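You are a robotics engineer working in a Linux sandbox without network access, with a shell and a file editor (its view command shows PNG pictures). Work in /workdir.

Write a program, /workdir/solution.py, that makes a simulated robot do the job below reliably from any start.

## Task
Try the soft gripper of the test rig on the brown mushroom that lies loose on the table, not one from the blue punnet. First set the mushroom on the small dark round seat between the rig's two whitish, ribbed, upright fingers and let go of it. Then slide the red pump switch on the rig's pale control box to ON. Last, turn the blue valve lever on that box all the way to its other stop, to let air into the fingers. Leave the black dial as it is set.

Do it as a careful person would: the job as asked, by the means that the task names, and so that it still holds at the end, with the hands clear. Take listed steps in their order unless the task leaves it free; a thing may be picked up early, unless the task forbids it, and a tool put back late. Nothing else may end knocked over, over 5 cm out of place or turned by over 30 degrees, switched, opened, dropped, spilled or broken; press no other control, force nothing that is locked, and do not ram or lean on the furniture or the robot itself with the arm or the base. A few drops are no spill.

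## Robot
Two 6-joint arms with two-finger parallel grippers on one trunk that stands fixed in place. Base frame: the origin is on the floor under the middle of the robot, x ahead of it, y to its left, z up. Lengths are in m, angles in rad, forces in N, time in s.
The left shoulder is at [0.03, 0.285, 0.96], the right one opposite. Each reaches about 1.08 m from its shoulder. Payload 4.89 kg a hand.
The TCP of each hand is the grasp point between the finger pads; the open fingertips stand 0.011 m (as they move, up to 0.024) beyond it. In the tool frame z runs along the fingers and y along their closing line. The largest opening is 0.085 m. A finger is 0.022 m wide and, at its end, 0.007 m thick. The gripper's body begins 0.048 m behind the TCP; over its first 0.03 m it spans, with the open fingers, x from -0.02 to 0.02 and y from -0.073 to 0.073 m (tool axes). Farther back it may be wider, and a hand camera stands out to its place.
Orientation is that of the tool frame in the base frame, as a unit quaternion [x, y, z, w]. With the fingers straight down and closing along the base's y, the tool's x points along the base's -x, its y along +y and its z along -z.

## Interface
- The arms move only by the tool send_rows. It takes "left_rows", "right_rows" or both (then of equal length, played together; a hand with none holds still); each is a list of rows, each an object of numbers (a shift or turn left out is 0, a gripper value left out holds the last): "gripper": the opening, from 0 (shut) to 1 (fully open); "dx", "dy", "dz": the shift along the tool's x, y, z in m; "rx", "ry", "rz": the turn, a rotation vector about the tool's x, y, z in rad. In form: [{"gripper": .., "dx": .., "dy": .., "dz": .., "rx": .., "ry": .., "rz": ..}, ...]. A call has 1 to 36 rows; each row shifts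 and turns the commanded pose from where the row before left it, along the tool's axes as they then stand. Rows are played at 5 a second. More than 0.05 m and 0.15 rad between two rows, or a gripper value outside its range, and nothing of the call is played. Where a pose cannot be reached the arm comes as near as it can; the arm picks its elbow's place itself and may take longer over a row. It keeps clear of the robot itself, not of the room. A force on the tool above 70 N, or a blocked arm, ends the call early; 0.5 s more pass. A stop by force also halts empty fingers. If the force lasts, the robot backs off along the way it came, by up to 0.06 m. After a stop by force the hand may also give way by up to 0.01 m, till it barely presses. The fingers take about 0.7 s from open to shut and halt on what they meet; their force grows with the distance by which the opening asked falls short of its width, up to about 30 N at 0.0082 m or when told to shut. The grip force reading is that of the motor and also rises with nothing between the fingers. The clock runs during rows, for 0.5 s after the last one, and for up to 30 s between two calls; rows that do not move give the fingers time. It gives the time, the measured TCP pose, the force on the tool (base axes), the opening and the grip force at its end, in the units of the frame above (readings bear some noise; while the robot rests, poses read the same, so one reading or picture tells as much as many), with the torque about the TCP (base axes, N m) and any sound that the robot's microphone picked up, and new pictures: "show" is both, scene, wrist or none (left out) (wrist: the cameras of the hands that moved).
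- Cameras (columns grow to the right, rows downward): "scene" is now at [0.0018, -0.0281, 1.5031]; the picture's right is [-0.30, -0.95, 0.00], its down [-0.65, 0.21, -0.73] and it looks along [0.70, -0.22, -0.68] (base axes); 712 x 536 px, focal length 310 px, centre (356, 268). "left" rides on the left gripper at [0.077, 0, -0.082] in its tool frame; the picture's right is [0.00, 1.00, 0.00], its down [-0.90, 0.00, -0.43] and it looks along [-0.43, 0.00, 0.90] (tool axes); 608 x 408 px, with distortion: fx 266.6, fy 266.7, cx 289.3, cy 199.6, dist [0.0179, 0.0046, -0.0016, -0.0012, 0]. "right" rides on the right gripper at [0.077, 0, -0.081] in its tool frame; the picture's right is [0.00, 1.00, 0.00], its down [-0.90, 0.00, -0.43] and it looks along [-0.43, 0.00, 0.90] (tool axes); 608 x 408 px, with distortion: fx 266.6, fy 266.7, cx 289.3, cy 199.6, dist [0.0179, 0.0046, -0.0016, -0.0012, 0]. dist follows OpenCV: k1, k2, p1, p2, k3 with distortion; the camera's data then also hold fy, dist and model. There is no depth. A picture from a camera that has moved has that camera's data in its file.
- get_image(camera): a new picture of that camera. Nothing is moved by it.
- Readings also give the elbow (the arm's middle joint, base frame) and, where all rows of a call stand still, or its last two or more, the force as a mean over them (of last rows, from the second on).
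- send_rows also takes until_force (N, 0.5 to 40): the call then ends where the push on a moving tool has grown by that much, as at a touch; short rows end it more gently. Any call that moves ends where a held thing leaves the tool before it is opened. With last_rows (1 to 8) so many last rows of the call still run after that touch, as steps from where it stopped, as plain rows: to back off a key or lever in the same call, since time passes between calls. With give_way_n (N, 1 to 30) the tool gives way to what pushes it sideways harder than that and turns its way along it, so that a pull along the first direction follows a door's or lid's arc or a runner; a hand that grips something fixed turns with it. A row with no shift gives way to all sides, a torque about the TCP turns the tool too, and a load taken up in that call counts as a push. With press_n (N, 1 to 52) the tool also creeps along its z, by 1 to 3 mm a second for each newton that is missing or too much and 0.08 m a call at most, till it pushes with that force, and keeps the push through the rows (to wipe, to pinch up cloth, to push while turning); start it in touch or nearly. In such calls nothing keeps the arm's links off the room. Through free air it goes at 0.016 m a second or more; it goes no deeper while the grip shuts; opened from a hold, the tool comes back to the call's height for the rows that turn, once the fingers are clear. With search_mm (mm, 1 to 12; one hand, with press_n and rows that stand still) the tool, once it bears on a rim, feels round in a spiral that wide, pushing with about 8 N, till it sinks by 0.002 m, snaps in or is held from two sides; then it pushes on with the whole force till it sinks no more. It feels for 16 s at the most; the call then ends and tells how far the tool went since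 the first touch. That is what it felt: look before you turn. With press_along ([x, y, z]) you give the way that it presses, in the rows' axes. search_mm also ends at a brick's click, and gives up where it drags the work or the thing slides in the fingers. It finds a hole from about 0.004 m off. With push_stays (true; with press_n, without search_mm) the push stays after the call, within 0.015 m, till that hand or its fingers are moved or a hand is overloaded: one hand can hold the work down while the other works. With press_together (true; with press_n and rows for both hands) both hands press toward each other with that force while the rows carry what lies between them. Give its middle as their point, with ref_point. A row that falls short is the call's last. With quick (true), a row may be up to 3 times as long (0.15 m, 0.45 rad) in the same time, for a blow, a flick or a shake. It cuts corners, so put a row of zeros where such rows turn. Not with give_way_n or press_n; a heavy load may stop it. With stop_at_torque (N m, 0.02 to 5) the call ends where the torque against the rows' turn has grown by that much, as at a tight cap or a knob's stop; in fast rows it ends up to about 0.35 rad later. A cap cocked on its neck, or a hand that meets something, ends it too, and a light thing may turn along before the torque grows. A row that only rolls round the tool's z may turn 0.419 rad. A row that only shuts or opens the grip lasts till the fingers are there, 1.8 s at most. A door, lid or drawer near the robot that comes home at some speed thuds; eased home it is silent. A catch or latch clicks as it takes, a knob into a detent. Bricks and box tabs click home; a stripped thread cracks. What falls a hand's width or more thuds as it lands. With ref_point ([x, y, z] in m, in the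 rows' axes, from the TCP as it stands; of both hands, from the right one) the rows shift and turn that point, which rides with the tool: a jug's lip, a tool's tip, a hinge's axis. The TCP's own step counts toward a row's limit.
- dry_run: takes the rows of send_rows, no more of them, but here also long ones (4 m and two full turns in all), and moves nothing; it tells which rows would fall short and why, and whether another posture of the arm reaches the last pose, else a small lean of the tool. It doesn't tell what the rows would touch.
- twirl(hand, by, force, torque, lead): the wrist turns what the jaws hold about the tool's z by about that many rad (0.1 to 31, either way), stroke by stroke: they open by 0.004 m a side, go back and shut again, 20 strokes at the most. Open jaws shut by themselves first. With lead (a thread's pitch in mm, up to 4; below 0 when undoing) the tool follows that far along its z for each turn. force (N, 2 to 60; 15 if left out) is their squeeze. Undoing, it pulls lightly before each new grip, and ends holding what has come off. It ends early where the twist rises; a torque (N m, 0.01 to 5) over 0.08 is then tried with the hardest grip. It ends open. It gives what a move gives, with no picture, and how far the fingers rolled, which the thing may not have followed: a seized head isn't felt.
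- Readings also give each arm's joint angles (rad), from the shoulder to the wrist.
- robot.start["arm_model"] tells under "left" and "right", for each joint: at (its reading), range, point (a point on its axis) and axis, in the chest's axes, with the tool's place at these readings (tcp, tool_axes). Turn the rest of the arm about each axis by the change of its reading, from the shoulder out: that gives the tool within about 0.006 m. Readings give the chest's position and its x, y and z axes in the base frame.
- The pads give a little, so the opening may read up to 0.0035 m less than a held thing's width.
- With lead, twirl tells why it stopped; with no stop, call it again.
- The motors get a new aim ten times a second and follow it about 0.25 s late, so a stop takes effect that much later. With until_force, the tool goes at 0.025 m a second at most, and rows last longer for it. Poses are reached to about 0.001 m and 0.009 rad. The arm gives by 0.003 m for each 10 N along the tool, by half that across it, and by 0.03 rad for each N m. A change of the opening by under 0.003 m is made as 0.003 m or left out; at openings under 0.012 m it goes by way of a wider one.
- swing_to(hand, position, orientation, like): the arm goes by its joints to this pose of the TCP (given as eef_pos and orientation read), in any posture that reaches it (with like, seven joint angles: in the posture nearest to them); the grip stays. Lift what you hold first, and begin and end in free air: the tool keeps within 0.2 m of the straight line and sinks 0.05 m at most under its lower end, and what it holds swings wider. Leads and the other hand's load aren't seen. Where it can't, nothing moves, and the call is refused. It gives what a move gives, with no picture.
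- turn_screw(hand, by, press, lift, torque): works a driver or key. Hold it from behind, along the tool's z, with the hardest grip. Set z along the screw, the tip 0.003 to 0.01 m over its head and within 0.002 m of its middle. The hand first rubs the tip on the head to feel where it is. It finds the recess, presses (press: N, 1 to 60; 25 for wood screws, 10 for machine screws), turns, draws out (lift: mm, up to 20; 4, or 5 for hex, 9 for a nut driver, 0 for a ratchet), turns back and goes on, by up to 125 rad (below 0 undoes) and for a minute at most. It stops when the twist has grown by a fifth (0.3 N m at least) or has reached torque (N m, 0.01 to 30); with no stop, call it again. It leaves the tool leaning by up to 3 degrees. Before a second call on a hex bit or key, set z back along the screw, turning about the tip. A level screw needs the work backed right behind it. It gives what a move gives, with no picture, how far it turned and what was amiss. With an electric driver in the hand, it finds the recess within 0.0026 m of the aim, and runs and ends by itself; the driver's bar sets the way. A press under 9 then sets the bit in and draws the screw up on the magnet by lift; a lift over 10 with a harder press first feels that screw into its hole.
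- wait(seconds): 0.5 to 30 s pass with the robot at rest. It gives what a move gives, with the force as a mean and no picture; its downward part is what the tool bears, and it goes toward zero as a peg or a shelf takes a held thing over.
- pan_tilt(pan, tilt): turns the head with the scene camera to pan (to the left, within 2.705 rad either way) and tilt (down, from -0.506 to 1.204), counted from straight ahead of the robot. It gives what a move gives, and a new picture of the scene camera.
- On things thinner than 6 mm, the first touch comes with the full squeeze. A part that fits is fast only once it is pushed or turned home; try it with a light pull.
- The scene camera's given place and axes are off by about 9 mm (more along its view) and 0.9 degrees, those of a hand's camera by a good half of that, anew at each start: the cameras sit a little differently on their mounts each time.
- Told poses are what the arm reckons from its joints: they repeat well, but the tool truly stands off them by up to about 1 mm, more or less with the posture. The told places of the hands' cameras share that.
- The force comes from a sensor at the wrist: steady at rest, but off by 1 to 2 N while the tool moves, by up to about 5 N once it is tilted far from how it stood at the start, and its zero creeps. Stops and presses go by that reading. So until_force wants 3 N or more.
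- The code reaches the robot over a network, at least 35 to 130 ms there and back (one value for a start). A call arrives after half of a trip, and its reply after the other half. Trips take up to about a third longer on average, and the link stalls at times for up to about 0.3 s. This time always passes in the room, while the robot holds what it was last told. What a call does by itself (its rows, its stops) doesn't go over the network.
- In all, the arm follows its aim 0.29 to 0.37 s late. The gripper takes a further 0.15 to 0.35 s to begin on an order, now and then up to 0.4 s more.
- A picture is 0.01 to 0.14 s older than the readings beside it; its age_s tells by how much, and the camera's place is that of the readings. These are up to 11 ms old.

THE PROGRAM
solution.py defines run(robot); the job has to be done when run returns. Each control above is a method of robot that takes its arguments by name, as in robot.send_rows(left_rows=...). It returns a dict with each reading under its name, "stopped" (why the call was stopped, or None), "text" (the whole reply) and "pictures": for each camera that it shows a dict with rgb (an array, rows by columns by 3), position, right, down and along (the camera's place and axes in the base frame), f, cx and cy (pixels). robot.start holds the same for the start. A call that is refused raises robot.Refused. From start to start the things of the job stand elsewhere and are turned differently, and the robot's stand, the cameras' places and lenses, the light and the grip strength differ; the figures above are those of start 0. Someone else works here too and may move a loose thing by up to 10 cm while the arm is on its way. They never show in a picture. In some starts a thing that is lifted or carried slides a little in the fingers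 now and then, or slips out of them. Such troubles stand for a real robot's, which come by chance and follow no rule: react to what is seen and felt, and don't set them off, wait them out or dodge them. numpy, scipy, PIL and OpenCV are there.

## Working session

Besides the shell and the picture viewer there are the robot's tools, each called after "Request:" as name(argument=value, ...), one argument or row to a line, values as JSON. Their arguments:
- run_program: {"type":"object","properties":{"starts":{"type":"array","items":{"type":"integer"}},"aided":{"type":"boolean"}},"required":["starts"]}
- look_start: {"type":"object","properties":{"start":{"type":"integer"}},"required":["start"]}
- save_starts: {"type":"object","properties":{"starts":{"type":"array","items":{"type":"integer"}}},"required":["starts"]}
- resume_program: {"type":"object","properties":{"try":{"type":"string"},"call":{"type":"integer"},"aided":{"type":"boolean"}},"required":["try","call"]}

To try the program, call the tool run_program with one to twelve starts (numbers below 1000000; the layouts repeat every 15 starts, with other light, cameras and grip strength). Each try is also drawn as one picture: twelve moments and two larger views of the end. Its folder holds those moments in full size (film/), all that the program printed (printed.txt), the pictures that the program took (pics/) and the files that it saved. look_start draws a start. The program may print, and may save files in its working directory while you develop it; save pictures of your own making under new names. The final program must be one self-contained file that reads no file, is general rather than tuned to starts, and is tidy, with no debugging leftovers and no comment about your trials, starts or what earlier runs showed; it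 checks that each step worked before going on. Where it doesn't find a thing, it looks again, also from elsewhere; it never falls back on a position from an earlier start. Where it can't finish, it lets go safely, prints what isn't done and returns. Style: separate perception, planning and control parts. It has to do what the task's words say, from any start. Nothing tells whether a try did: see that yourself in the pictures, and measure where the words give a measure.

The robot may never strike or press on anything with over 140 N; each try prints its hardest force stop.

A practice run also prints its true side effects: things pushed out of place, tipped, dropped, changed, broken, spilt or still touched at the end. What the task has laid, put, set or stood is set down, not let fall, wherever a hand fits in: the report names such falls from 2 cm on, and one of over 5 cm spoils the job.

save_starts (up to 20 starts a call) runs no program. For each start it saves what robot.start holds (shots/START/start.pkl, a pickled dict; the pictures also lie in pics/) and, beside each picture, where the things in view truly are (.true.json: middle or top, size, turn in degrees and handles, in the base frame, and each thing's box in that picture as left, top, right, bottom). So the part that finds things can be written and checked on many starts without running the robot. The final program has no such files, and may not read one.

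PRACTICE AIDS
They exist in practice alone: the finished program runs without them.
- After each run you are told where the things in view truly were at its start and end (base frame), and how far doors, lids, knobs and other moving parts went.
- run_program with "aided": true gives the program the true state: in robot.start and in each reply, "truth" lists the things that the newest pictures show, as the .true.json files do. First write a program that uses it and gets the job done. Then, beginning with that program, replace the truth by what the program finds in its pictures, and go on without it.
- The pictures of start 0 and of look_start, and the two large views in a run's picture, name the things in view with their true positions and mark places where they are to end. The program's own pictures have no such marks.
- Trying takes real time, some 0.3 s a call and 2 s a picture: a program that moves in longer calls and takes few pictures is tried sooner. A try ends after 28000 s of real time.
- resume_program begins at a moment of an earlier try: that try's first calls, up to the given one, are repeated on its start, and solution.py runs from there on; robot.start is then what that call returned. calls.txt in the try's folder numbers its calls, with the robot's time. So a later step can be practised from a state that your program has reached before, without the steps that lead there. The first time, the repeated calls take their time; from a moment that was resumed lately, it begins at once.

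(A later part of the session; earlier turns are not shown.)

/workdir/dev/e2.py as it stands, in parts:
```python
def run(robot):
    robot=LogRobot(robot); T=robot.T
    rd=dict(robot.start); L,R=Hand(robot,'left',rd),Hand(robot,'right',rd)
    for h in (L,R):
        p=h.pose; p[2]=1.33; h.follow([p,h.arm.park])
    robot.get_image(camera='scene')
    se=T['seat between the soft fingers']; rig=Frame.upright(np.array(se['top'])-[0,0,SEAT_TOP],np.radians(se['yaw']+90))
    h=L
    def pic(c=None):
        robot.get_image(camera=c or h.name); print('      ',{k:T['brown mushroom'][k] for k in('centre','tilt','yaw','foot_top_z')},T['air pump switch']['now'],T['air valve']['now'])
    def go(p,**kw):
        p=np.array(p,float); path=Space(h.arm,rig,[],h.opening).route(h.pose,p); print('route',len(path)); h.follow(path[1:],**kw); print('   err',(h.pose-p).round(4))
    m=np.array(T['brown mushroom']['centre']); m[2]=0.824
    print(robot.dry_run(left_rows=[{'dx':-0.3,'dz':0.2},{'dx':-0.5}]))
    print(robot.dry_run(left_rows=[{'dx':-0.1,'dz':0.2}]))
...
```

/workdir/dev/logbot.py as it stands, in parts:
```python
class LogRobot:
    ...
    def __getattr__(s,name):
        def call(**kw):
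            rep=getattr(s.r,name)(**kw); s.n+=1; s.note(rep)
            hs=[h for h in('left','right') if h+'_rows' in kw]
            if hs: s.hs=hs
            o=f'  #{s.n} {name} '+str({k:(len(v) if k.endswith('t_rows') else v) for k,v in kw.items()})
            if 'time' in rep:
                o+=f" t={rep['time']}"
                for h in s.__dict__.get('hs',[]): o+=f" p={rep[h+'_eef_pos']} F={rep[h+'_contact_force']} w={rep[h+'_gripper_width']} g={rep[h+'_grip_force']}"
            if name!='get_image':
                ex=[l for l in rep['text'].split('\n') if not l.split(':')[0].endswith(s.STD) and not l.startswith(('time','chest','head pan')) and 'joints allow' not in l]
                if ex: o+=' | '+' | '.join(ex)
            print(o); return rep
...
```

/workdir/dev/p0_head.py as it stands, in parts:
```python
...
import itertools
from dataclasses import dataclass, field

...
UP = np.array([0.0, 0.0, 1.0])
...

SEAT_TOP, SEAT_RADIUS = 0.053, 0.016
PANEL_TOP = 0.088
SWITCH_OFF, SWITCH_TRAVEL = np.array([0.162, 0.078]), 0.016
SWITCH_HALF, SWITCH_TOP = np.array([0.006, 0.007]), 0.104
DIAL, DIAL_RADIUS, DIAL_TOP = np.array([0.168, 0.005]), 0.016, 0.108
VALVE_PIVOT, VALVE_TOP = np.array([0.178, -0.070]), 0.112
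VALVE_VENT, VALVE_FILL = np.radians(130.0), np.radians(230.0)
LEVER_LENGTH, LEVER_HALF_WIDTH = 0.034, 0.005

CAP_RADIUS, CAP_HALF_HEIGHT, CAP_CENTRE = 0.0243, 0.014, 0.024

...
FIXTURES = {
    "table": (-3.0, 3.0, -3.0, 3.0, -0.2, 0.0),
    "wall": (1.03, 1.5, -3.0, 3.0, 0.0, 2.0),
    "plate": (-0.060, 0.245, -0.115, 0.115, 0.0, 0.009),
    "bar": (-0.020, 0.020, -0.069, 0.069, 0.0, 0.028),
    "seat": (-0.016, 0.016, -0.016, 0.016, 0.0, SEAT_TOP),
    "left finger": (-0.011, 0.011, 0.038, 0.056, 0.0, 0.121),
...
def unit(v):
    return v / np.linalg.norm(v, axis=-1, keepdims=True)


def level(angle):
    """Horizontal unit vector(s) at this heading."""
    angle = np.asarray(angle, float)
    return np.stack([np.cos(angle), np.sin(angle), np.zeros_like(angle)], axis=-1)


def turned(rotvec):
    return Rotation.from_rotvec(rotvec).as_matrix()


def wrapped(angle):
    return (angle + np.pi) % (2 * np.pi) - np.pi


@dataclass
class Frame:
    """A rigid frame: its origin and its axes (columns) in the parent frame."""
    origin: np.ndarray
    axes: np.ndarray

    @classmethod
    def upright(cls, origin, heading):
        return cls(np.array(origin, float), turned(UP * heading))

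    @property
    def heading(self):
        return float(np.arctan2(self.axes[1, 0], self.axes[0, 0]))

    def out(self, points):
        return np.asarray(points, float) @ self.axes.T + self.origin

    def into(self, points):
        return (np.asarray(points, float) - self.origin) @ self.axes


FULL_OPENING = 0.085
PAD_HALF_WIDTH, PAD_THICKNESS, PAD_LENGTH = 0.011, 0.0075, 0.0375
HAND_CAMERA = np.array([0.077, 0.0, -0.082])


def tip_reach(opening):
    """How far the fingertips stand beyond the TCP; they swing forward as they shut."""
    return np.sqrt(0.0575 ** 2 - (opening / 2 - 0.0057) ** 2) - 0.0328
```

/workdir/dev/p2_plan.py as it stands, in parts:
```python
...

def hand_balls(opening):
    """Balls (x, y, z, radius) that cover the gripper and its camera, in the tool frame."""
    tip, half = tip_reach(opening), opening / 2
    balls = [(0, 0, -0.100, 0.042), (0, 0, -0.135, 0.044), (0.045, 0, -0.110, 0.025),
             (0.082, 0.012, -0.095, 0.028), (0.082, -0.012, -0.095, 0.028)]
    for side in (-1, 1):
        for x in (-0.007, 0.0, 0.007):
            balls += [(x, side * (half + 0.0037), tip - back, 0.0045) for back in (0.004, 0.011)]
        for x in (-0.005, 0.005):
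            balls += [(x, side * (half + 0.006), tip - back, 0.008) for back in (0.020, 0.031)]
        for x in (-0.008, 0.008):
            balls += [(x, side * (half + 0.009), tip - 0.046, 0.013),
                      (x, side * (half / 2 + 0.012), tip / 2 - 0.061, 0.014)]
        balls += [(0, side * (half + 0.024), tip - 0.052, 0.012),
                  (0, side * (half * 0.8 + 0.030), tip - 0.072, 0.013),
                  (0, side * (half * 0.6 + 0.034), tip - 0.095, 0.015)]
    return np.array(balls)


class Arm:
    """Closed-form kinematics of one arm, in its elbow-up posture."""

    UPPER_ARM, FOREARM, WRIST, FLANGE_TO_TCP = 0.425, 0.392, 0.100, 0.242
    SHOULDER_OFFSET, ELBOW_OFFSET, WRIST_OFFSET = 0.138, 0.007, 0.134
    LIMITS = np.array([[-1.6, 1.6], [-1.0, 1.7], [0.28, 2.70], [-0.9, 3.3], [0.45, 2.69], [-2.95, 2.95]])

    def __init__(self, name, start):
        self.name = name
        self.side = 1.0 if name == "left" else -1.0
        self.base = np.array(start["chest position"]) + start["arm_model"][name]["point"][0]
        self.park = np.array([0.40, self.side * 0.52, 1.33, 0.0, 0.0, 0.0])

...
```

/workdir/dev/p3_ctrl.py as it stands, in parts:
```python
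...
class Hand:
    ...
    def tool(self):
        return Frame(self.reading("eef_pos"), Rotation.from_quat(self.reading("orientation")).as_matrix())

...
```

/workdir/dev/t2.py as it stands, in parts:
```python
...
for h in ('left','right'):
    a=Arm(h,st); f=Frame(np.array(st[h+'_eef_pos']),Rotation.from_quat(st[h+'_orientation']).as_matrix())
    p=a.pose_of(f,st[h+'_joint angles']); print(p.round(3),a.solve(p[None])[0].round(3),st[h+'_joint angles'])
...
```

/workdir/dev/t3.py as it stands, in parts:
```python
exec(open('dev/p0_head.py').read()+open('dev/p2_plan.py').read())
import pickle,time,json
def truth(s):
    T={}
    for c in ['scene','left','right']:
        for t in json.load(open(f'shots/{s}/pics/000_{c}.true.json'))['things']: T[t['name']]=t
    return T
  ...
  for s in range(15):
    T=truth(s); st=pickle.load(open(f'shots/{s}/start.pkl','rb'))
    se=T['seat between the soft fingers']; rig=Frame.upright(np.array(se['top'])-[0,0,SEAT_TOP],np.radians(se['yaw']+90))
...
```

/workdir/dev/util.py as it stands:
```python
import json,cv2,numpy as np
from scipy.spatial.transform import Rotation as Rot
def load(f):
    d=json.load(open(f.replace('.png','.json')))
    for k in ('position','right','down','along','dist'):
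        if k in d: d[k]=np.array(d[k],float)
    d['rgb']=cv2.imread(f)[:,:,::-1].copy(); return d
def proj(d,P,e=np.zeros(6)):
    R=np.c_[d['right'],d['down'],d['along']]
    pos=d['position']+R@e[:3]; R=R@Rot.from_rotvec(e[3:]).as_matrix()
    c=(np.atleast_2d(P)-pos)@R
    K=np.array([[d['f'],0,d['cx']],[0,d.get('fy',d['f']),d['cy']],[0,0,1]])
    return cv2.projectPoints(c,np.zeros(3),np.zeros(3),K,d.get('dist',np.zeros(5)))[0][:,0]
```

View /workdir/pics/a.png

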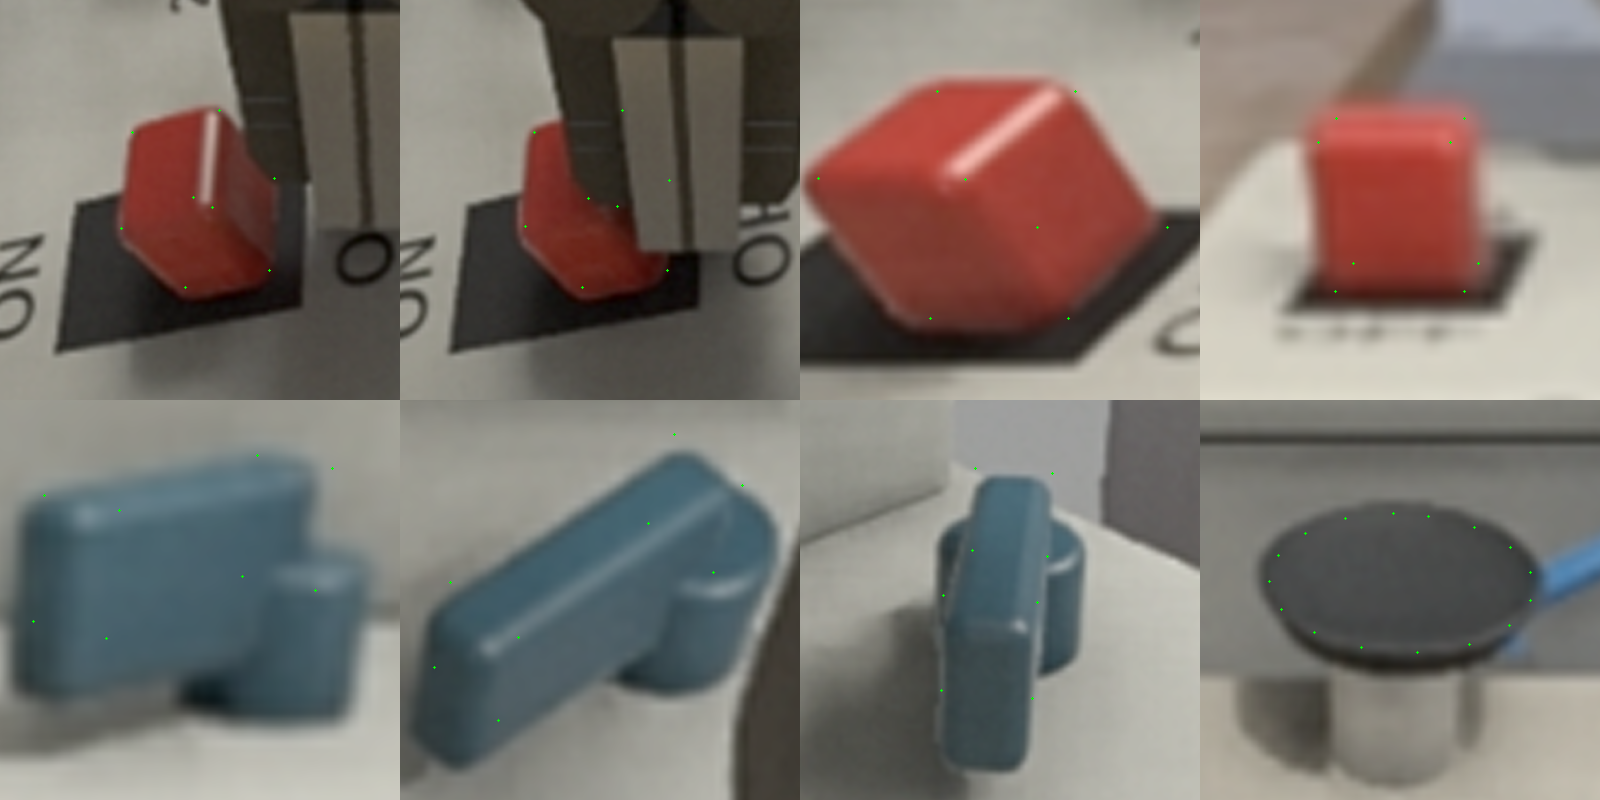

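```bash
cd /workdir; cat > dev/t5.py <<'EOF'
import sys; sys.path.insert(0,'dev')
from util import *
from scipy.optimize import least_squares
E=np.array([-0.00458, -0.00205, -0.01173, -0.01084, -0.0046, 0.00581])
sets=[([0.377,0.186,0.821],['002_start1/pics/%s_left'%n for n in('057','061','064','068')]),([0.445,0.197,0.82],['003_start1/pics/%s_left'%n for n in('016','018')])]
A=np.linspace(0,2*np.pi,40,endpoint=False); N=np.c_[np.cos(A),np.sin(A)]
obs=[];out=[]
for i,(c,fs) in enumerate(sets):
    for f in fs:
        d=load('runs/'+f+'.png'); L=np.log(cv2.GaussianBlur(d['rgb'].astype(np.float32),(0,0),0.8)+6)
        red=L[...,0]-L[...,1]; q=proj(d,np.array(c),E)[0].astype(int)
        m=(red>0.37).astype(np.uint8); m=cv2.morphologyEx(m,cv2.MORPH_OPEN,cv2.getStructuringElement(2,(15,15)))
        n,lab=cv2.connectedComponents(m); ys,xs=np.nonzero(lab==lab[q[1],q[0]])
        obs.append((i,d,(np.c_[xs,ys]@N.T).max(0)+0.3,q,red))
def cap(R,Ht,Hb):
    t=np.linspace(-np.pi/2,np.pi/2,21)[:,None]; a=np.linspace(0,2*np.pi,36,endpoint=False)
    return np.stack([R*np.cos(t)*np.cos(a),R*np.cos(t)*np.sin(a),np.where(t>0,Ht,Hb)*np.sin(t)+0*a],-1).reshape(-1,3)
def pts(x,i):
    C=cap(*x[:3])
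    return C+x[3:6] if i==0 else Rot.from_rotvec([*x[9:11],0]).apply(C)+x[6:9]
def res(x):
    return np.r_[np.concatenate([(proj(d,pts(x,i),E)@N.T).max(0)-s for i,d,s,_,_ in obs]),(x[5]+x[1]-0.838)/0.0002]
s=least_squares(res,[0.024,0.017,0.01,0.377,0.186,0.821,0.445,0.197,0.82,0,0.9],loss='soft_l1',x_scale=[.001]*9+[.1,.1]); print(s.x.round(4),s.fun.std())
o2=[]
for i,d,_,q,red in obs:
    k=3;M=np.array([[-k,0,150+k*q[0]],[0,-k,150+k*q[1]]],float)
    im=cv2.warpAffine((255*(d['rgb'][:,:,::-1]/255.)**0.6).astype(np.uint8),M,(300,300),flags=cv2.INTER_CUBIC)
    P=proj(d,pts(s.x,i),E)@M[:,:2].T+M[:,2]; cv2.polylines(im,[cv2.convexHull(P.astype(np.int32))],True,(0,255,0)); out.append(im)
    o2.append(cv2.applyColorMap(np.clip(cv2.warpAffine(red,M,(300,300))*300,0,255).astype(np.uint8),cv2.COLORMAP_TURBO))
cv2.imwrite('pics/a.png',np.vstack([np.hstack(out),np.hstack(o2)]))
EOF
python3 dev/t5.py
```

```text
[ 0.0219  0.0142  0.012   0.3775  0.1893  0.82    0.4478  0.1991  0.8188
 -0.1427  1.004 ] 112.05342917143129
```

View /workdir/pics/a.png

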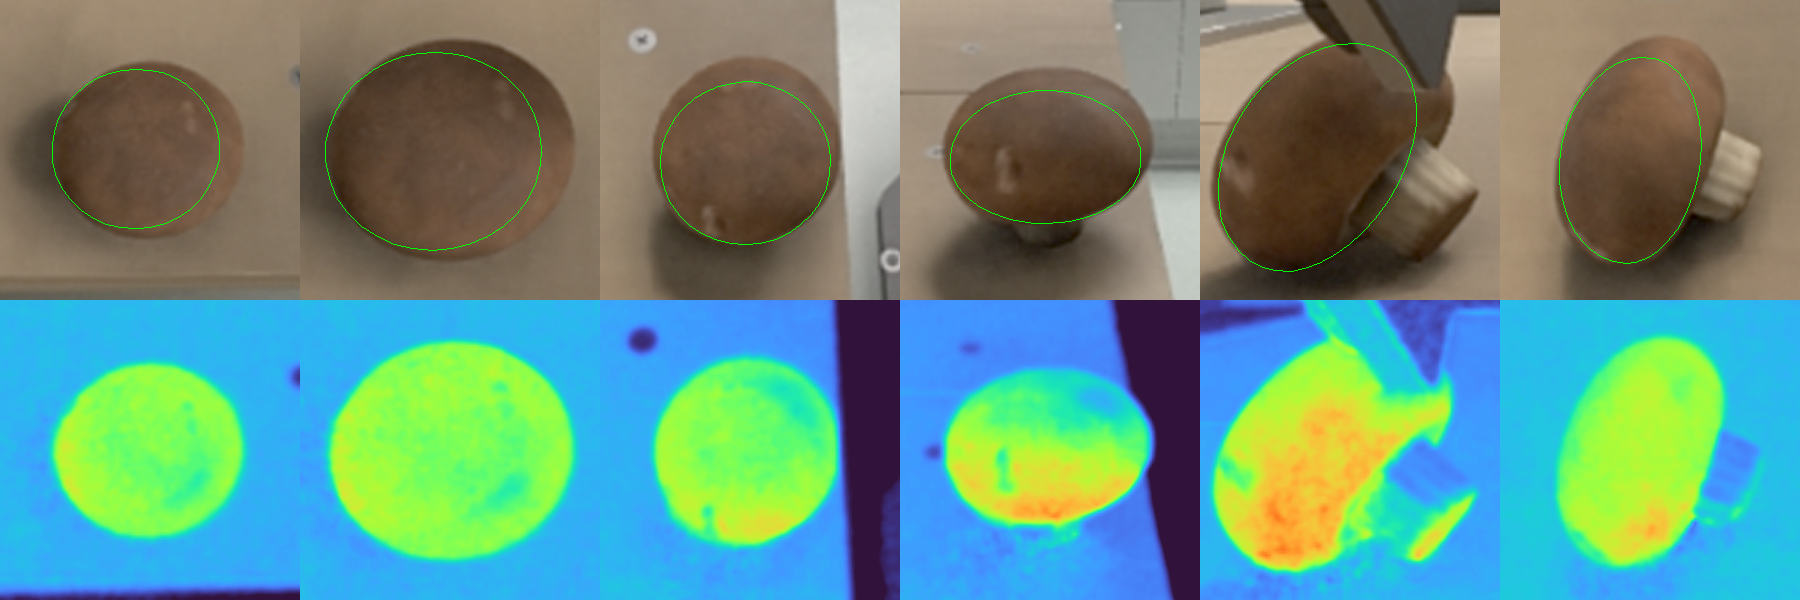

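```bash
cd /workdir; python3 - <<'EOF'
s=open('dev/p0_head.py').read()
s=s.replace("0.053, 0.016","0.053, 0.017").replace("np.array([0.006, 0.007]), 0.104","np.array([0.007, 0.008]), 0.105")
s=s.replace("0.034, 0.005\n","0.036, 0.004\nHUB_RADIUS, HUB_TOP = 0.009, 0.103\n").replace("0.0243, 0.014, 0.024","0.0243, 0.0135, 0.0245\nSTEM_RADIUS = 0.009\nLYING_TILT = np.radians(52.0)")
s=s.replace("np.array([0.168, 0.005]), 0.016","np.array([0.168, 0.005]), 0.015").replace("(-0.016, 0.016, -0.016, 0.016, 0.0, SEAT_TOP)","(-0.017, 0.017, -0.017, 0.017, 0.0, SEAT_TOP)")
s=s.replace("from dataclasses import dataclass, field","from dataclasses import dataclass")
p=open('dev/p2_plan.py').read()
a=p.index("def hand_balls"); b=p.index("class Arm")
s+="\n"+p[a:b]; p=p[:a]+p[b:]
s+='''@dataclass
class Part:
    """A convex body that stands out in one colour channel; `shown` picks usable points of its outline."""
    corners: np.ndarray
    channel: str
    shown: object = None


def block(xs, ys, zs):
    return np.array(list(itertools.product(xs, ys, zs)), float)


def rounded_block(xs, ys, zs, chamfer=0.0012):
    spans, inset = np.array([xs, ys, zs], float), np.array([chamfer, -chamfer])
    return np.vstack([block(*(spans + np.outer(1 - keep, inset))) for keep in np.eye(3)])


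def drum(centre, radius, zs):
    rim = np.r_[centre, 0.0] + radius * level(np.linspace(0, 2 * np.pi, 36, endpoint=False))
    return np.vstack([rim + z * UP for z in zs])


def switch_part(travel):
    low, high = SWITCH_OFF + [travel, 0] - SWITCH_HALF, SWITCH_OFF + [travel, 0] + SWITCH_HALF
    return Part(rounded_block(*zip(low, high), (PANEL_TOP, SWITCH_TOP)), "red")


def lever_part(angle):
    lever = rounded_block((0.0, LEVER_LENGTH), (-LEVER_HALF_WIDTH, LEVER_HALF_WIDTH), (0.094, VALVE_TOP))
    return Part(Frame.upright([*VALVE_PIVOT, 0.0], angle).out(lever), "blue",
                lambda p: np.linalg.norm(p[:, :2] - VALVE_PIVOT, axis=1) > 0.015)


def hand_parts():
    """The open pads and the palm, as the hand's own camera sees them."""
    half, tip = FULL_OPENING / 2, tip_reach(FULL_OPENING)
    parts = [Part(block((-PALM[0], PALM[0]), (-PALM[1], PALM[1]), (PALM[2] - 0.01, PALM[2])), "dark",
                  lambda p: (p[:, 2] > PALM[2] - 0.003) & (np.abs(p[:, 1]) > 0.011) & (p[:, 0] > 0))]
    for side in (-1, 1):
        ys = side * half, side * (half + PAD_THICKNESS)
        pad = np.vstack([block((-PAD_HALF_WIDTH + inset, PAD_HALF_WIDTH - inset), ys, (tip - PAD_LENGTH, tip - back))
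                         for inset, back in ((0.0, 0.003), (0.0009, 0.0009), (0.003, 0.0))])
        parts.append(Part(pad, "dark", lambda p: (p[:, 2] > tip - 0.007)
                          | ((p[:, 0] < -0.0105) & (p[:, 2] > tip - 0.034) & (np.abs(p[:, 1]) < half + 0.001))))
    return parts


PALM = (0.0195, 0.0137, -0.0655)
RIG_PARTS = [
    Part(drum((0.0, 0.0), SEAT_RADIUS, (SEAT_TOP - 0.003, SEAT_TOP)), "dark"),
    Part(drum(DIAL, DIAL_RADIUS, (PANEL_TOP, DIAL_TOP)), "dark"),
    Part(block((-0.060, 0.245), (-0.115, 0.115), (0.0, 0.006)), "blue", lambda p: p[:, 0] < 0.11),
]
CAP = Part(np.vstack([drum((0.0, 0.0), CAP_RADIUS * np.cos(a), [CAP_HALF_HEIGHT * np.sin(a)])
                      for a in np.linspace(-1.5, 1.5, 17)]), "red")


@dataclass
class Mushroom:
    """The middle of the cap, and the direction from the stem to the cap."""
    centre: np.ndarray
    axis: np.ndarray

    @property
    def tilt(self):
        return float(np.arccos(np.clip(self.axis[2], -1, 1)))

'''
open('dev/p0_head.py','w').write(s); open('dev/p2_plan.py','w').write(p)
EOF
cat > dev/p1_see.py <<'EOF'

# ======================================================================
# Perception
# ======================================================================
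# A mount is how far a camera really sits off its told place: a shift and a turn in its own axes.

MOUNT_SPREAD = np.array([0.005, 0.005, 0.008, 0.010, 0.010, 0.010])
LEAST_EDGE = {"dark": 0.008, "red": 0.012, "blue": 0.02}


def sight_blocked(eye, points, rig=None, balls=()):
    """Which points are hidden from `eye` by a ball, or by a fixture that they are not part of."""
    points = np.atleast_2d(points)
    hidden = np.zeros(len(points), bool)
    rays = points - eye
    if len(balls):
        offsets = balls[:, :3] - eye
        share = np.clip(rays @ offsets.T / np.sum(rays ** 2, axis=1)[:, None], 0, 1)
        hidden |= np.any(np.linalg.norm(share[..., None] * rays[:, None] - offsets, axis=2) < balls[:, 3], axis=1)
    if rig is not None:
        boxes = np.array(list(FIXTURES.values())).reshape(-1, 3, 2)
        eye, points = rig.into(eye), rig.into(points)
        cuts = (boxes - eye[:, None]) / (points - eye + 1e-12)[:, None, :, None]
        enter, leave = cuts.min(axis=3).max(axis=2), cuts.max(axis=3).min(axis=2)
        own = np.all((points[:, None] > boxes[..., 0] - 0.002) & (points[:, None] < boxes[..., 1] + 0.002), axis=2)
        hidden |= np.any((enter < leave) & (enter < 1) & (leave > 0) & ~own, axis=1)
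    return hidden


def finger_balls(tool, opening):
    """The parts of a gripper that stand in its camera's view, in the base frame."""
    balls = hand_balls(opening)
    balls = balls[balls[:, 0] < 0.03]
    return np.c_[tool.out(balls[:, :3]), balls[:, 3] + 0.0015]


class Picture:
    """One picture with its camera, split into the colour channels that the things stand out in."""

    def __init__(self, data, mount=np.zeros(6), tool=None, in_view=np.zeros((0, 4))):
        self.told = Frame(np.array(data["position"], float), np.c_[data["right"], data["down"], data["along"]])
        self.focal = np.array([data["f"], data.get("fy", data["f"])])
        self.centre = np.array([data["cx"], data["cy"]])
        self.distortion = np.array(data.get("dist", np.zeros(5)), float)
        self.mount, self.tool, self.in_view = mount, tool, in_view
        rgb = cv2.GaussianBlur(np.asarray(data["rgb"], np.float32), (0, 0), 0.7)
        log = np.log(rgb + 10)
        self.size = np.array(rgb.shape[1::-1])
        self.channels = {"dark": -rgb.mean(axis=2) / 255, "dim": -log.mean(axis=2), "light": log.mean(axis=2),
                         "red": log[..., 0] - log[..., 1], "blue": log[..., 2] - log[..., 0],
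                         "green": 2 * log[..., 1] - log[..., 0] - log[..., 2]}

    def camera(self, mount=None):
        mount = self.mount if mount is None else mount
        return Frame(self.told.out(mount[:3]), self.told.axes @ turned(mount[3:]))

    def project(self, points, mount=None):
        local = self.camera(mount).into(points)
        x, y = np.moveaxis(np.clip(local[..., :2] / np.maximum(local[..., 2:], 1e-6), -3, 3), -1, 0)
        k1, k2, p1, p2, k3 = self.distortion
        r2 = x * x + y * y
        gain = 1 + np.polyval([k3, k2, k1, 0], np.minimum(r2, 2.5))
        bent = [x * gain + 2 * p1 * x * y + p2 * (r2 + 2 * x * x), y * gain + 2 * p2 * x * y + p1 * (r2 + 2 * y * y)]
        return np.stack(bent, axis=-1) * self.focal + self.centre

    def holds(self, pixels, border=4):
        return np.all((pixels > border) & (pixels < self.size - 1 - border), axis=-1)

    def shows(self, points, rig=None):
        return self.holds(self.project(points)) & ~sight_blocked(self.camera().origin, points, rig, self.in_view)

    def sample(self, channel, pixels):
        return ndimage.map_coordinates(self.channels[channel], [pixels[..., 1], pixels[..., 0]], order=1, mode="nearest")

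    def at(self, channel, points):
        return self.sample(channel, self.project(points))

    def edges(self, channel, pixels, normals, reach):
        """Along each normal, the nearby place where the channel falls most, and whether it is an edge."""
        steps = np.arange(-reach - 1, reach + 1.25, 0.5)
        lines = pixels[:, None] + steps[:, None] * normals[:, None]
        along = (normals @ [[0, 1], [-1, 0]])[:, None]
        profile = np.mean([self.sample(channel, lines + k * along) for k in (-1.5, 0, 1.5)], axis=0)
        fall = -2 * ndimage.gaussian_filter1d(profile, 1.5, axis=1, order=1, mode="nearest")
        best = np.argmax((fall * np.exp(-0.5 * (steps / (reach + 1)) ** 2))[:, 1:-1], axis=1) + 1
        before, peak, after = (fall[np.arange(len(best)), best + k] for k in (-1, 0, 1))
        offset = steps[best] + 0.25 * np.clip((after - before) / np.maximum(2 * peak - before - after, 1e-9), -2, 2)
        return pixels + offset[:, None] * normals, (peak > LEAST_EDGE[channel]) & (np.abs(offset) < reach)


def outline(picture, part, frame, mount, spacing=3.0):
    """Points round a part's outline (in its own frame), with their outward normals in the picture."""
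    pixels = picture.project(frame.out(part.corners), mount)
    hull = cv2.convexHull(pixels.astype(np.float32), returnPoints=False)[:, 0]
    ring = np.r_[hull, hull[0]]
    sides = np.diff(pixels[ring], axis=0) + 1e-9
    marks = np.r_[0.0, np.cumsum(np.linalg.norm(sides, axis=1))]
    stops = np.linspace(0, marks[-1], int(np.clip(marks[-1] / spacing, 8, 120)), endpoint=False)
    points = np.stack([np.interp(stops, marks, column) for column in part.corners[ring].T], axis=1)
    normals = unit(sides[np.searchsorted(marks, stops, side="right") - 1]) @ [[0, -1], [1, 0]]
    keep = part.shown(points) if part.shown else np.ones(len(points), bool)
    return points[keep], normals[keep]


def fit_outlines(sightings, guess, priors, reaches, rig=None):
    """Adjust numbers until the outlines of parts lie on the edges in pictures.

    A sighting is (picture, parts, locate), where locate(numbers) gives the parts' frame and
    the camera's mount. Returns the numbers, and for each sighting the share of its visible
    outline that lies on an edge.
    """
    numbers = np.array(guess, float)
    for reach in reaches:
        matches = []
        for picture, parts, locate in sightings:
            frame, mount = locate(numbers)
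            pieces = []
            for part in parts:
                points, normals = outline(picture, part, frame, mount)
                world = frame.out(points)
                keep = picture.holds(picture.project(world, mount))
                if frame is not picture.tool:
                    keep &= ~sight_blocked(picture.camera(mount).origin, world, rig, picture.in_view)
                targets, found = picture.edges(part.channel, picture.project(world[keep], mount), normals[keep], reach)
                pieces.append((points[keep], normals[keep], targets, found))
            matches.append([np.concatenate(column) for column in zip(*pieces)])

        def misses(values):
            result = []
            for (picture, _, locate), (points, normals, targets, found) in zip(sightings, matches):
                frame, mount = locate(values)
                result.append(np.sum((picture.project(frame.out(points), mount) - targets) * normals, axis=1)[found])
            return result

        def residuals(values):
            miss, scale = np.concatenate(misses(values)), reach / 4
            return np.r_[np.sign(miss) * np.sqrt(np.log1p((miss / scale) ** 2)), priors(values)]

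        numbers = least_squares(residuals, numbers, x_scale="jac", max_nfev=15).x
    return numbers, [np.sum(np.abs(miss) < 1.5) / max(len(match[0]), 15) for miss, match in zip(misses(numbers), matches)]


def guess_mount(picture):
    """A hand camera's mount, from where its open fingers stand in the picture."""
    parts = hand_parts()
    points, normals = map(np.concatenate, zip(*(outline(picture, p, picture.tool, np.zeros(6), 6.0) for p in parts)))
    smooth = cv2.GaussianBlur(picture.channels["light"], (0, 0), 2.0)
    slope = np.stack(np.gradient(smooth)[::-1], axis=-1)
    slope /= np.linalg.norm(slope, axis=2, keepdims=True) + 0.03
    side, depth = np.arange(-0.012, 0.0121, 0.001), np.arange(-0.02, 0.0201, 0.002)
    shifts = block(side, side, depth)
    pixels = picture.project(picture.tool.out(points) - (shifts @ picture.told.axes.T)[:, None], np.zeros(6))
    columns, rows = np.moveaxis(np.clip(np.round(pixels), 0, picture.size - 1).astype(int), -1, 0)
    score = (np.sum(slope[rows, columns] * normals, axis=2) * picture.holds(pixels)).sum(axis=1)
    mount, _ = fit_outlines([(picture, parts, lambda m: (picture.tool, m))], np.r_[shifts[score.argmax()], 0, 0, 0],
                            lambda m: 3 * m / MOUNT_SPREAD, (5, 3))
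    return mount


def ground_grid(centre, half_size, cell):
    ticks = np.arange(-half_size, half_size, cell)
    return np.stack(np.meshgrid(ticks, ticks, [0.0], indexing="ij"), axis=-1)[:, :, 0] + centre


# Spots that together give the rig away: place, channel, largest size, clear contrast, weight.
RIG_SPOTS = [
    ((0.165, 0.078, 0.097), "red", 0.05, 0.30, 2.0),
    ((0.171, -0.063, 0.101), "blue", 0.06, 0.25, 1.5),
    ((0.168, 0.005, 0.098), "dim", 0.06, 0.70, 1.0),
    ((0.000, 0.000, 0.052), "dim", 0.06, 0.40, 1.0),
    ((0.070, -0.045, 0.021), "blue", 0.03, 0.12, 0.5),
    ((0.000, 0.050, 0.035), "light", 0.07, 0.25, 0.5),
    ((0.000, -0.050, 0.035), "light", 0.07, 0.25, 0.5),
]


def search_rig(picture, centre, half_size, headings, cell=0.004):
    """The place and heading at which the rig's coloured spots match best, and how well (0 to 1)."""
    grid = ground_grid(centre, half_size + 0.2, cell)
    maps = []
    for place, channel, size, contrast, weight in RIG_SPOTS:
        pixels = picture.project(grid + place[2] * UP)
        disc = cv2.getStructuringElement(cv2.MORPH_ELLIPSE, (int(size / cell) | 1,) * 2)
        spots = cv2.morphologyEx(picture.sample(channel, pixels), cv2.MORPH_TOPHAT, disc) * picture.holds(pixels)
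        maps.append(weight * np.tanh(cv2.GaussianBlur(spots, (0, 0), 0.005 / cell) / contrast))
    rim, best = int(0.2 / cell), (-1.0, None)
    inner = len(grid) - 2 * rim
    for heading in headings:
        starts = rim + np.round(Frame.upright([0, 0, 0], heading).out([s[0] for s in RIG_SPOTS]) / cell).astype(int)
        score = sum(m[i:i + inner, j:j + inner] for m, (i, j, _) in zip(maps, starts))
        i, j = np.unravel_index(score.argmax(), score.shape)
        if score[i, j] > best[0]:
            best = score[i, j], Frame.upright(grid[i + rim, j + rim], heading)
    return best[1], best[0] / sum(s[4] for s in RIG_SPOTS)


def read_controls(picture, rig):
    """How far the switch is slid and where the valve lever points."""
    travels = np.linspace(-0.004, SWITCH_TRAVEL + 0.004, 49)
    knob = block(*(np.linspace(c - h, c + h, 5) for c, h in zip(SWITCH_OFF, SWITCH_HALF)), (PANEL_TOP, SWITCH_TOP))
    red = [picture.at("red", rig.out(knob + [travel, 0, 0])).mean() for travel in travels]
    angles = np.radians(np.arange(115.0, 246.0))
    lever = block(np.linspace(0.018, LEVER_LENGTH, 5), np.linspace(-1, 1, 5) * LEVER_HALF_WIDTH, (0.094, VALVE_TOP))
    blue = [picture.at("blue", rig.out(Frame.upright([*VALVE_PIVOT, 0], a).out(lever))).mean() for a in angles]
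    return travels[np.argmax(red)], angles[np.argmax(blue)]


def fit_rig(pictures, rig, mount, travel, angle):
    """The rig's place and the hand camera's mount from close pictures, and how well they match."""
    parts = RIG_PARTS + [switch_part(travel), lever_part(angle)]
    guess = np.r_[rig.origin, rig.heading, mount]
    sightings = [(p, parts, lambda n: (Frame.upright(n[:3], n[3]), n[4:])) for p in pictures]
    sightings += [(p, hand_parts(), lambda n, p=p: (p.tool, n[4:])) for p in pictures]
    numbers, shares = fit_outlines(sightings, guess, lambda n: np.r_[(n[:4] - guess[:4]) / 0.05, n[4:] / MOUNT_SPREAD],
                                   (8, 5, 3, 3), rig)
    return Frame.upright(numbers[:3], numbers[3]), numbers[4:], shares


def round_spots(picture, channel, centre, half_size, least, cell=0.004):
    """Places where a thing of about a mushroom's size stands out all round, clearest first."""
    grid = ground_grid(centre, half_size + 0.05, cell)
    pixels = picture.project(grid)
    view = picture.sample(channel, pixels)
    middle, fine = cv2.GaussianBlur(view, (0, 0), 0.009 / cell), cv2.GaussianBlur(view, (0, 0), 0.004 / cell)
    ring = np.round(0.042 / cell * level(np.arange(12) * np.pi / 6)[:, :2]).astype(int)
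    contrast = middle - np.sort([np.roll(fine, shift, axis=(0, 1)) for shift in ring], axis=0)[-3]
    peaks = (contrast == ndimage.maximum_filter(contrast, int(0.05 / cell))) & (contrast > least)
    peaks &= picture.holds(pixels) & np.all(np.abs(grid - centre)[..., :2] < half_size, axis=-1)
    order = np.argsort(-contrast[peaks])
    return grid[peaks][order], contrast[peaks][order]

EOF
cat > dev/lib.py <<'EOF'
import pickle,time,json,glob,sys
exec(compile(''.join(open(f'dev/{n}.py').read() for n in ('p0_head','p1_see','p2_plan','p3_ctrl')),'parts','exec'))
np.set_printoptions(suppress=True,linewidth=200)
def truth(s):
    T={}
    for c in ['scene','left','right']:
        for t in json.load(open(f'shots/{s}/pics/000_{c}.true.json'))['things']: T[t['name']]=t
    return T
def true_rig(T):
    se=T['seat between the soft fingers']; return Frame.upright(np.array(se['top'])-[0,0,SEAT_TOP],np.radians(se['yaw']+90))
def start(s): return pickle.load(open(f'shots/{s}/start.pkl','rb'))
def tool_of(rd,h): return Frame(np.array(rd[h+'_eef_pos']),Rotation.from_quat(rd[h+'_orientation']).as_matrix())
def load(f):
    d=json.load(open(f.replace('.png','.json'))); d['rgb']=cv2.imread(f)[:,:,::-1].copy(); return d
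def shots(run):
    """(picture data, readings, truth, cam) of a logged run"""
    S=pickle.load(open(run+'/shots.pkl','rb')); out=[]
    files={c:sorted(glob.glob(run+f'/pics/*_{c}.png')) for c in('scene','left','right')}
    for s in S:
        f=files[s['cam']].pop(0); s['file']=f; out.append(s)
    return out
def bright(d,g=0.6): return np.ascontiguousarray((255*(d['rgb'][:,:,::-1]/255.)**g).astype(np.uint8))
EOF
cat > dev/t6.py <<'EOF'
exec(open('dev/lib.py').read())
for s in range(20):
    T=truth(s); st=start(s); rig=true_rig(T); p=Picture(st['pictures']['scene']); t=time.time()
    r,sc=search_rig(p,np.array([0.6,0,0.8]),0.75,np.radians(np.arange(0,360,3)))
    r2,sc2=search_rig(p,np.array([0.6,0,0.8]),0.75,rig.heading+np.radians(np.arange(40,320,3)))
    print(s,(r.origin-rig.origin).round(3),round(np.degrees(wrapped(r.heading-rig.heading))),round(sc,2),'other',round(sc2,2),round(time.time()-t,1))
    m=np.array(T['brown mushroom']['centre'])
    P,C=round_spots(p,'red',np.array([0.7,0,0.8245]),1.6,0.05)
    for q,c in zip(P,C):
        if p.shows(q[None],r)[0] and -0.45<r.into(q)[0]<0.5 and r.into(q)[1]>-0.4:
            ring=q+0.045*level(np.arange(12)*np.pi/6); core=q+0.008*level(np.arange(12)*np.pi/6)
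            print('      ','MUSH' if np.linalg.norm((q-m)[:2])<0.05 else '    ',r.into(q).round(2),round(c,2),[(ch,round(float(p.at(ch,core).mean()),2),round(float(np.median(p.at(ch,ring))),2)) for ch in('red','blue','light')])
EOF
python3 dev/t6.py
```

```text
0 [-0.017  0.029  0.   ] 3 0.94 other 0.7 0.5
            [-0.06  1.6   0.02] 0.32 [('red', 0.56, 0.11), ('blue', -0.45, -0.14), ('light', 4.27, 4.64)]
            [-0.05  1.55  0.02] 0.22 [('red', 0.44, 0.06), ('blue', -0.41, -0.13), ('light', 4.07, 4.65)]
       MUSH [-0.15  0.1   0.02] 0.18 [('red', 0.41, 0.18), ('blue', -0.78, -0.41), ('light', 4.1, 5.03)]
            [0.13 1.21 0.02] 0.17 [('red', 0.37, 0.13), ('blue', -0.44, -0.17), ('light', 2.75, 3.48)]
            [0.19 0.89 0.02] 0.15 [('red', 0.29, 0.06), ('blue', -0.48, -0.35), ('light', 3.67, 5.44)]
            [0.05 1.18 0.02] 0.13 [('red', 0.39, 0.18), ('blue', -0.57, -0.38), ('light', 3.43, 3.95)]
            [0.17 0.97 0.02] 0.13 [('red', 0.28, 0.07), ('blue', -0.45, -0.36), ('light', 3.56, 5.04)]
            [0.41 0.66 0.02] 0.12 [('red', 0.33, 0.09), ('blue', -0.58, -0.37), ('light', 3.7, 4.61)]
            [-0.13  1.55  0.02] 0.11 [('red', 0.35, 0.16), ('blue', -0.94, -0.34), ('light', 4.21, 4.76)]
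            [-0.12 -0.16  0.02] 0.11 [('red', 0.07, -0.06), ('blue', -0.15, 0.1), ('light', 4.57, 4.61)]
            [ 0.26 -0.08  0.02] 0.11 [('red', 0.15, 0.0), ('blue', -0.34, -0.09), ('light', 3.96, 4.45)]
            [0.05 1.12 0.02] 0.1 [('red', 0.28, 0.14), ('blue', -0.62, -0.38), ('light', 4.62, 4.99)]
            [ 0.25 -0.3   0.02] 0.09 [('red', 0.15, -0.03), ('blue', -0.32, -0.03), ('light', 4.79, 4.74)]
            [0.09 1.35 0.02] 0.09 [('red', 0.24, 0.09), ('blue', -0.4, -0.13), ('light', 4.31, 3.57)]
            [-0.16  1.6   0.02] 0.09 [('red', 0.33, 0.17), ('blue', -0.95, -0.39), ('light', 4.43, 4.48)]
            [0.35 1.03 0.02] 0.08 [('red', 0.19, 0.05), ('blue', -0.4, -0.27), ('light', 3.81, 4.94)]
            [0.14 1.09 0.02] 0.08 [('red', 0.28, 0.15), ('blue', -0.41, -0.27), ('light', 3.32, 3.85)]
            [0.32 1.18 0.02] 0.07 [('red', 0.23, 0.12), ('blue', -0.4, -0.28), ('light', 4.56, 4.73)]
1 [-0.015  0.018  0.   ] 0 0.97 other 0.75 0.4
       MUSH [-0.31  0.28  0.02] 0.15 [('red', 0.35, 0.18), ('blue', -0.64, -0.43), ('light', 3.99, 4.55)]
            [0.44 0.71 0.02] 0.12 [('red', 0.29, 0.13), ('blue', -0.59, -0.3), ('light', 4.38, 5.23)]
            [-0.22 -0.26  0.02] 0.1 [('red', 0.15, -0.07), ('blue', -0.36, 0.05), ('light', 5.12, 4.94)]
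            [0.35 1.34 0.02] 0.06 [('red', 0.09, -0.0), ('blue', -0.17, -0.18), ('light', 5.26, 5.18)]
            [0.36 0.59 0.02] 0.05 [('red', 0.16, 0.07), ('blue', -0.39, -0.36), ('light', 5.18, 5.2)]
            [-0.42 -0.08  0.02] 0.05 [('red', -0.01, -0.08), ('blue', 0.02, 0.04), ('light', 5.17, 4.91)]
2 [-0.017  0.014  0.   ] 0 0.96 other 0.64 0.5
       MUSH [-0.2  -0.07  0.02] 0.16 [('red', 0.29, 0.12), ('blue', -0.54, -0.34), ('light', 4.47, 4.86)]
            [0.42 0.74 0.02] 0.08 [('red', 0.22, 0.1), ('blue', -0.47, -0.25), ('light', 4.37, 5.12)]
            [0.29 0.19 0.02] 0.05 [('red', 0.14, 0.06), ('blue', -0.45, -0.46), ('light', 4.75, 4.78)]
3 [-0.013  0.026  0.   ] 0 0.83 other 0.65 0.5
            [-0.14  1.57  0.02] 0.4 [('red', 0.72, 0.15), ('blue', -0.78, -0.34), ('light', 3.92, 4.89)]
            [-0.14  1.65  0.02] 0.25 [('red', 0.49, 0.05), ('blue', -0.4, -0.16), ('light', 4.43, 4.93)]
            [0.02 1.39 0.02] 0.19 [('red', 0.28, -0.04), ('blue', -0.52, 0.16), ('light', 4.5, 4.72)]
            [0.27 1.49 0.02] 0.17 [('red', 0.29, 0.04), ('blue', -0.62, -0.11), ('light', 5.18, 5.42)]
       MUSH [-0.27  0.4   0.02] 0.17 [('red', 0.38, 0.21), ('blue', -0.78, -0.55), ('light', 4.16, 4.6)]
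            [-0.01  1.15  0.02] 0.15 [('red', 0.33, 0.12), ('blue', -0.75, -0.49), ('light', 4.97, 5.07)]
            [0.17 1.43 0.02] 0.13 [('red', 0.16, -0.05), ('blue', -0.32, 0.0), ('light', 4.35, 4.73)]
            [0.01 1.19 0.02] 0.12 [('red', 0.31, 0.09), ('blue', -0.63, -0.26), ('light', 5.09, 4.69)]
            [0.05 1.3  0.02] 0.11 [('red', 0.09, -0.17), ('blue', -0.21, 0.39), ('light', 4.82, 4.55)]
            [0.28 1.42 0.02] 0.11 [('red', 0.21, 0.01), ('blue', -0.44, -0.17), ('light', 5.23, 5.45)]
            [0.36 0.7  0.02] 0.08 [('red', 0.26, 0.09), ('blue', -0.66, -0.43), ('light', 4.19, 5.17)]
            [-0.15  0.59  0.02] 0.08 [('red', 0.17, 0.05), ('blue', -0.45, -0.29), ('light', 4.48, 4.14)]
            [0.21 1.21 0.02] 0.07 [('red', 0.2, 0.09), ('blue', -0.47, -0.34), ('light', 4.67, 4.8)]
            [0.44 0.68 0.02] 0.07 [('red', 0.25, 0.15), ('blue', -0.56, -0.37), ('light', 4.46, 5.14)]
            [-0.21  1.61  0.02] 0.06 [('red', 0.32, 0.2), ('blue', -0.99, -0.54), ('light', 4.27, 4.61)]
            [-0.08  0.64  0.02] 0.06 [('red', 0.17, 0.05), ('blue', -0.52, -0.18), ('light', 4.64, 4.19)]
            [-0.23  1.57  0.02] 0.06 [('red', 0.32, 0.19), ('blue', -0.94, -0.48), ('light', 4.13, 4.62)]
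4 [0.003 0.005 0.   ] 3 0.95 other 0.67 0.4
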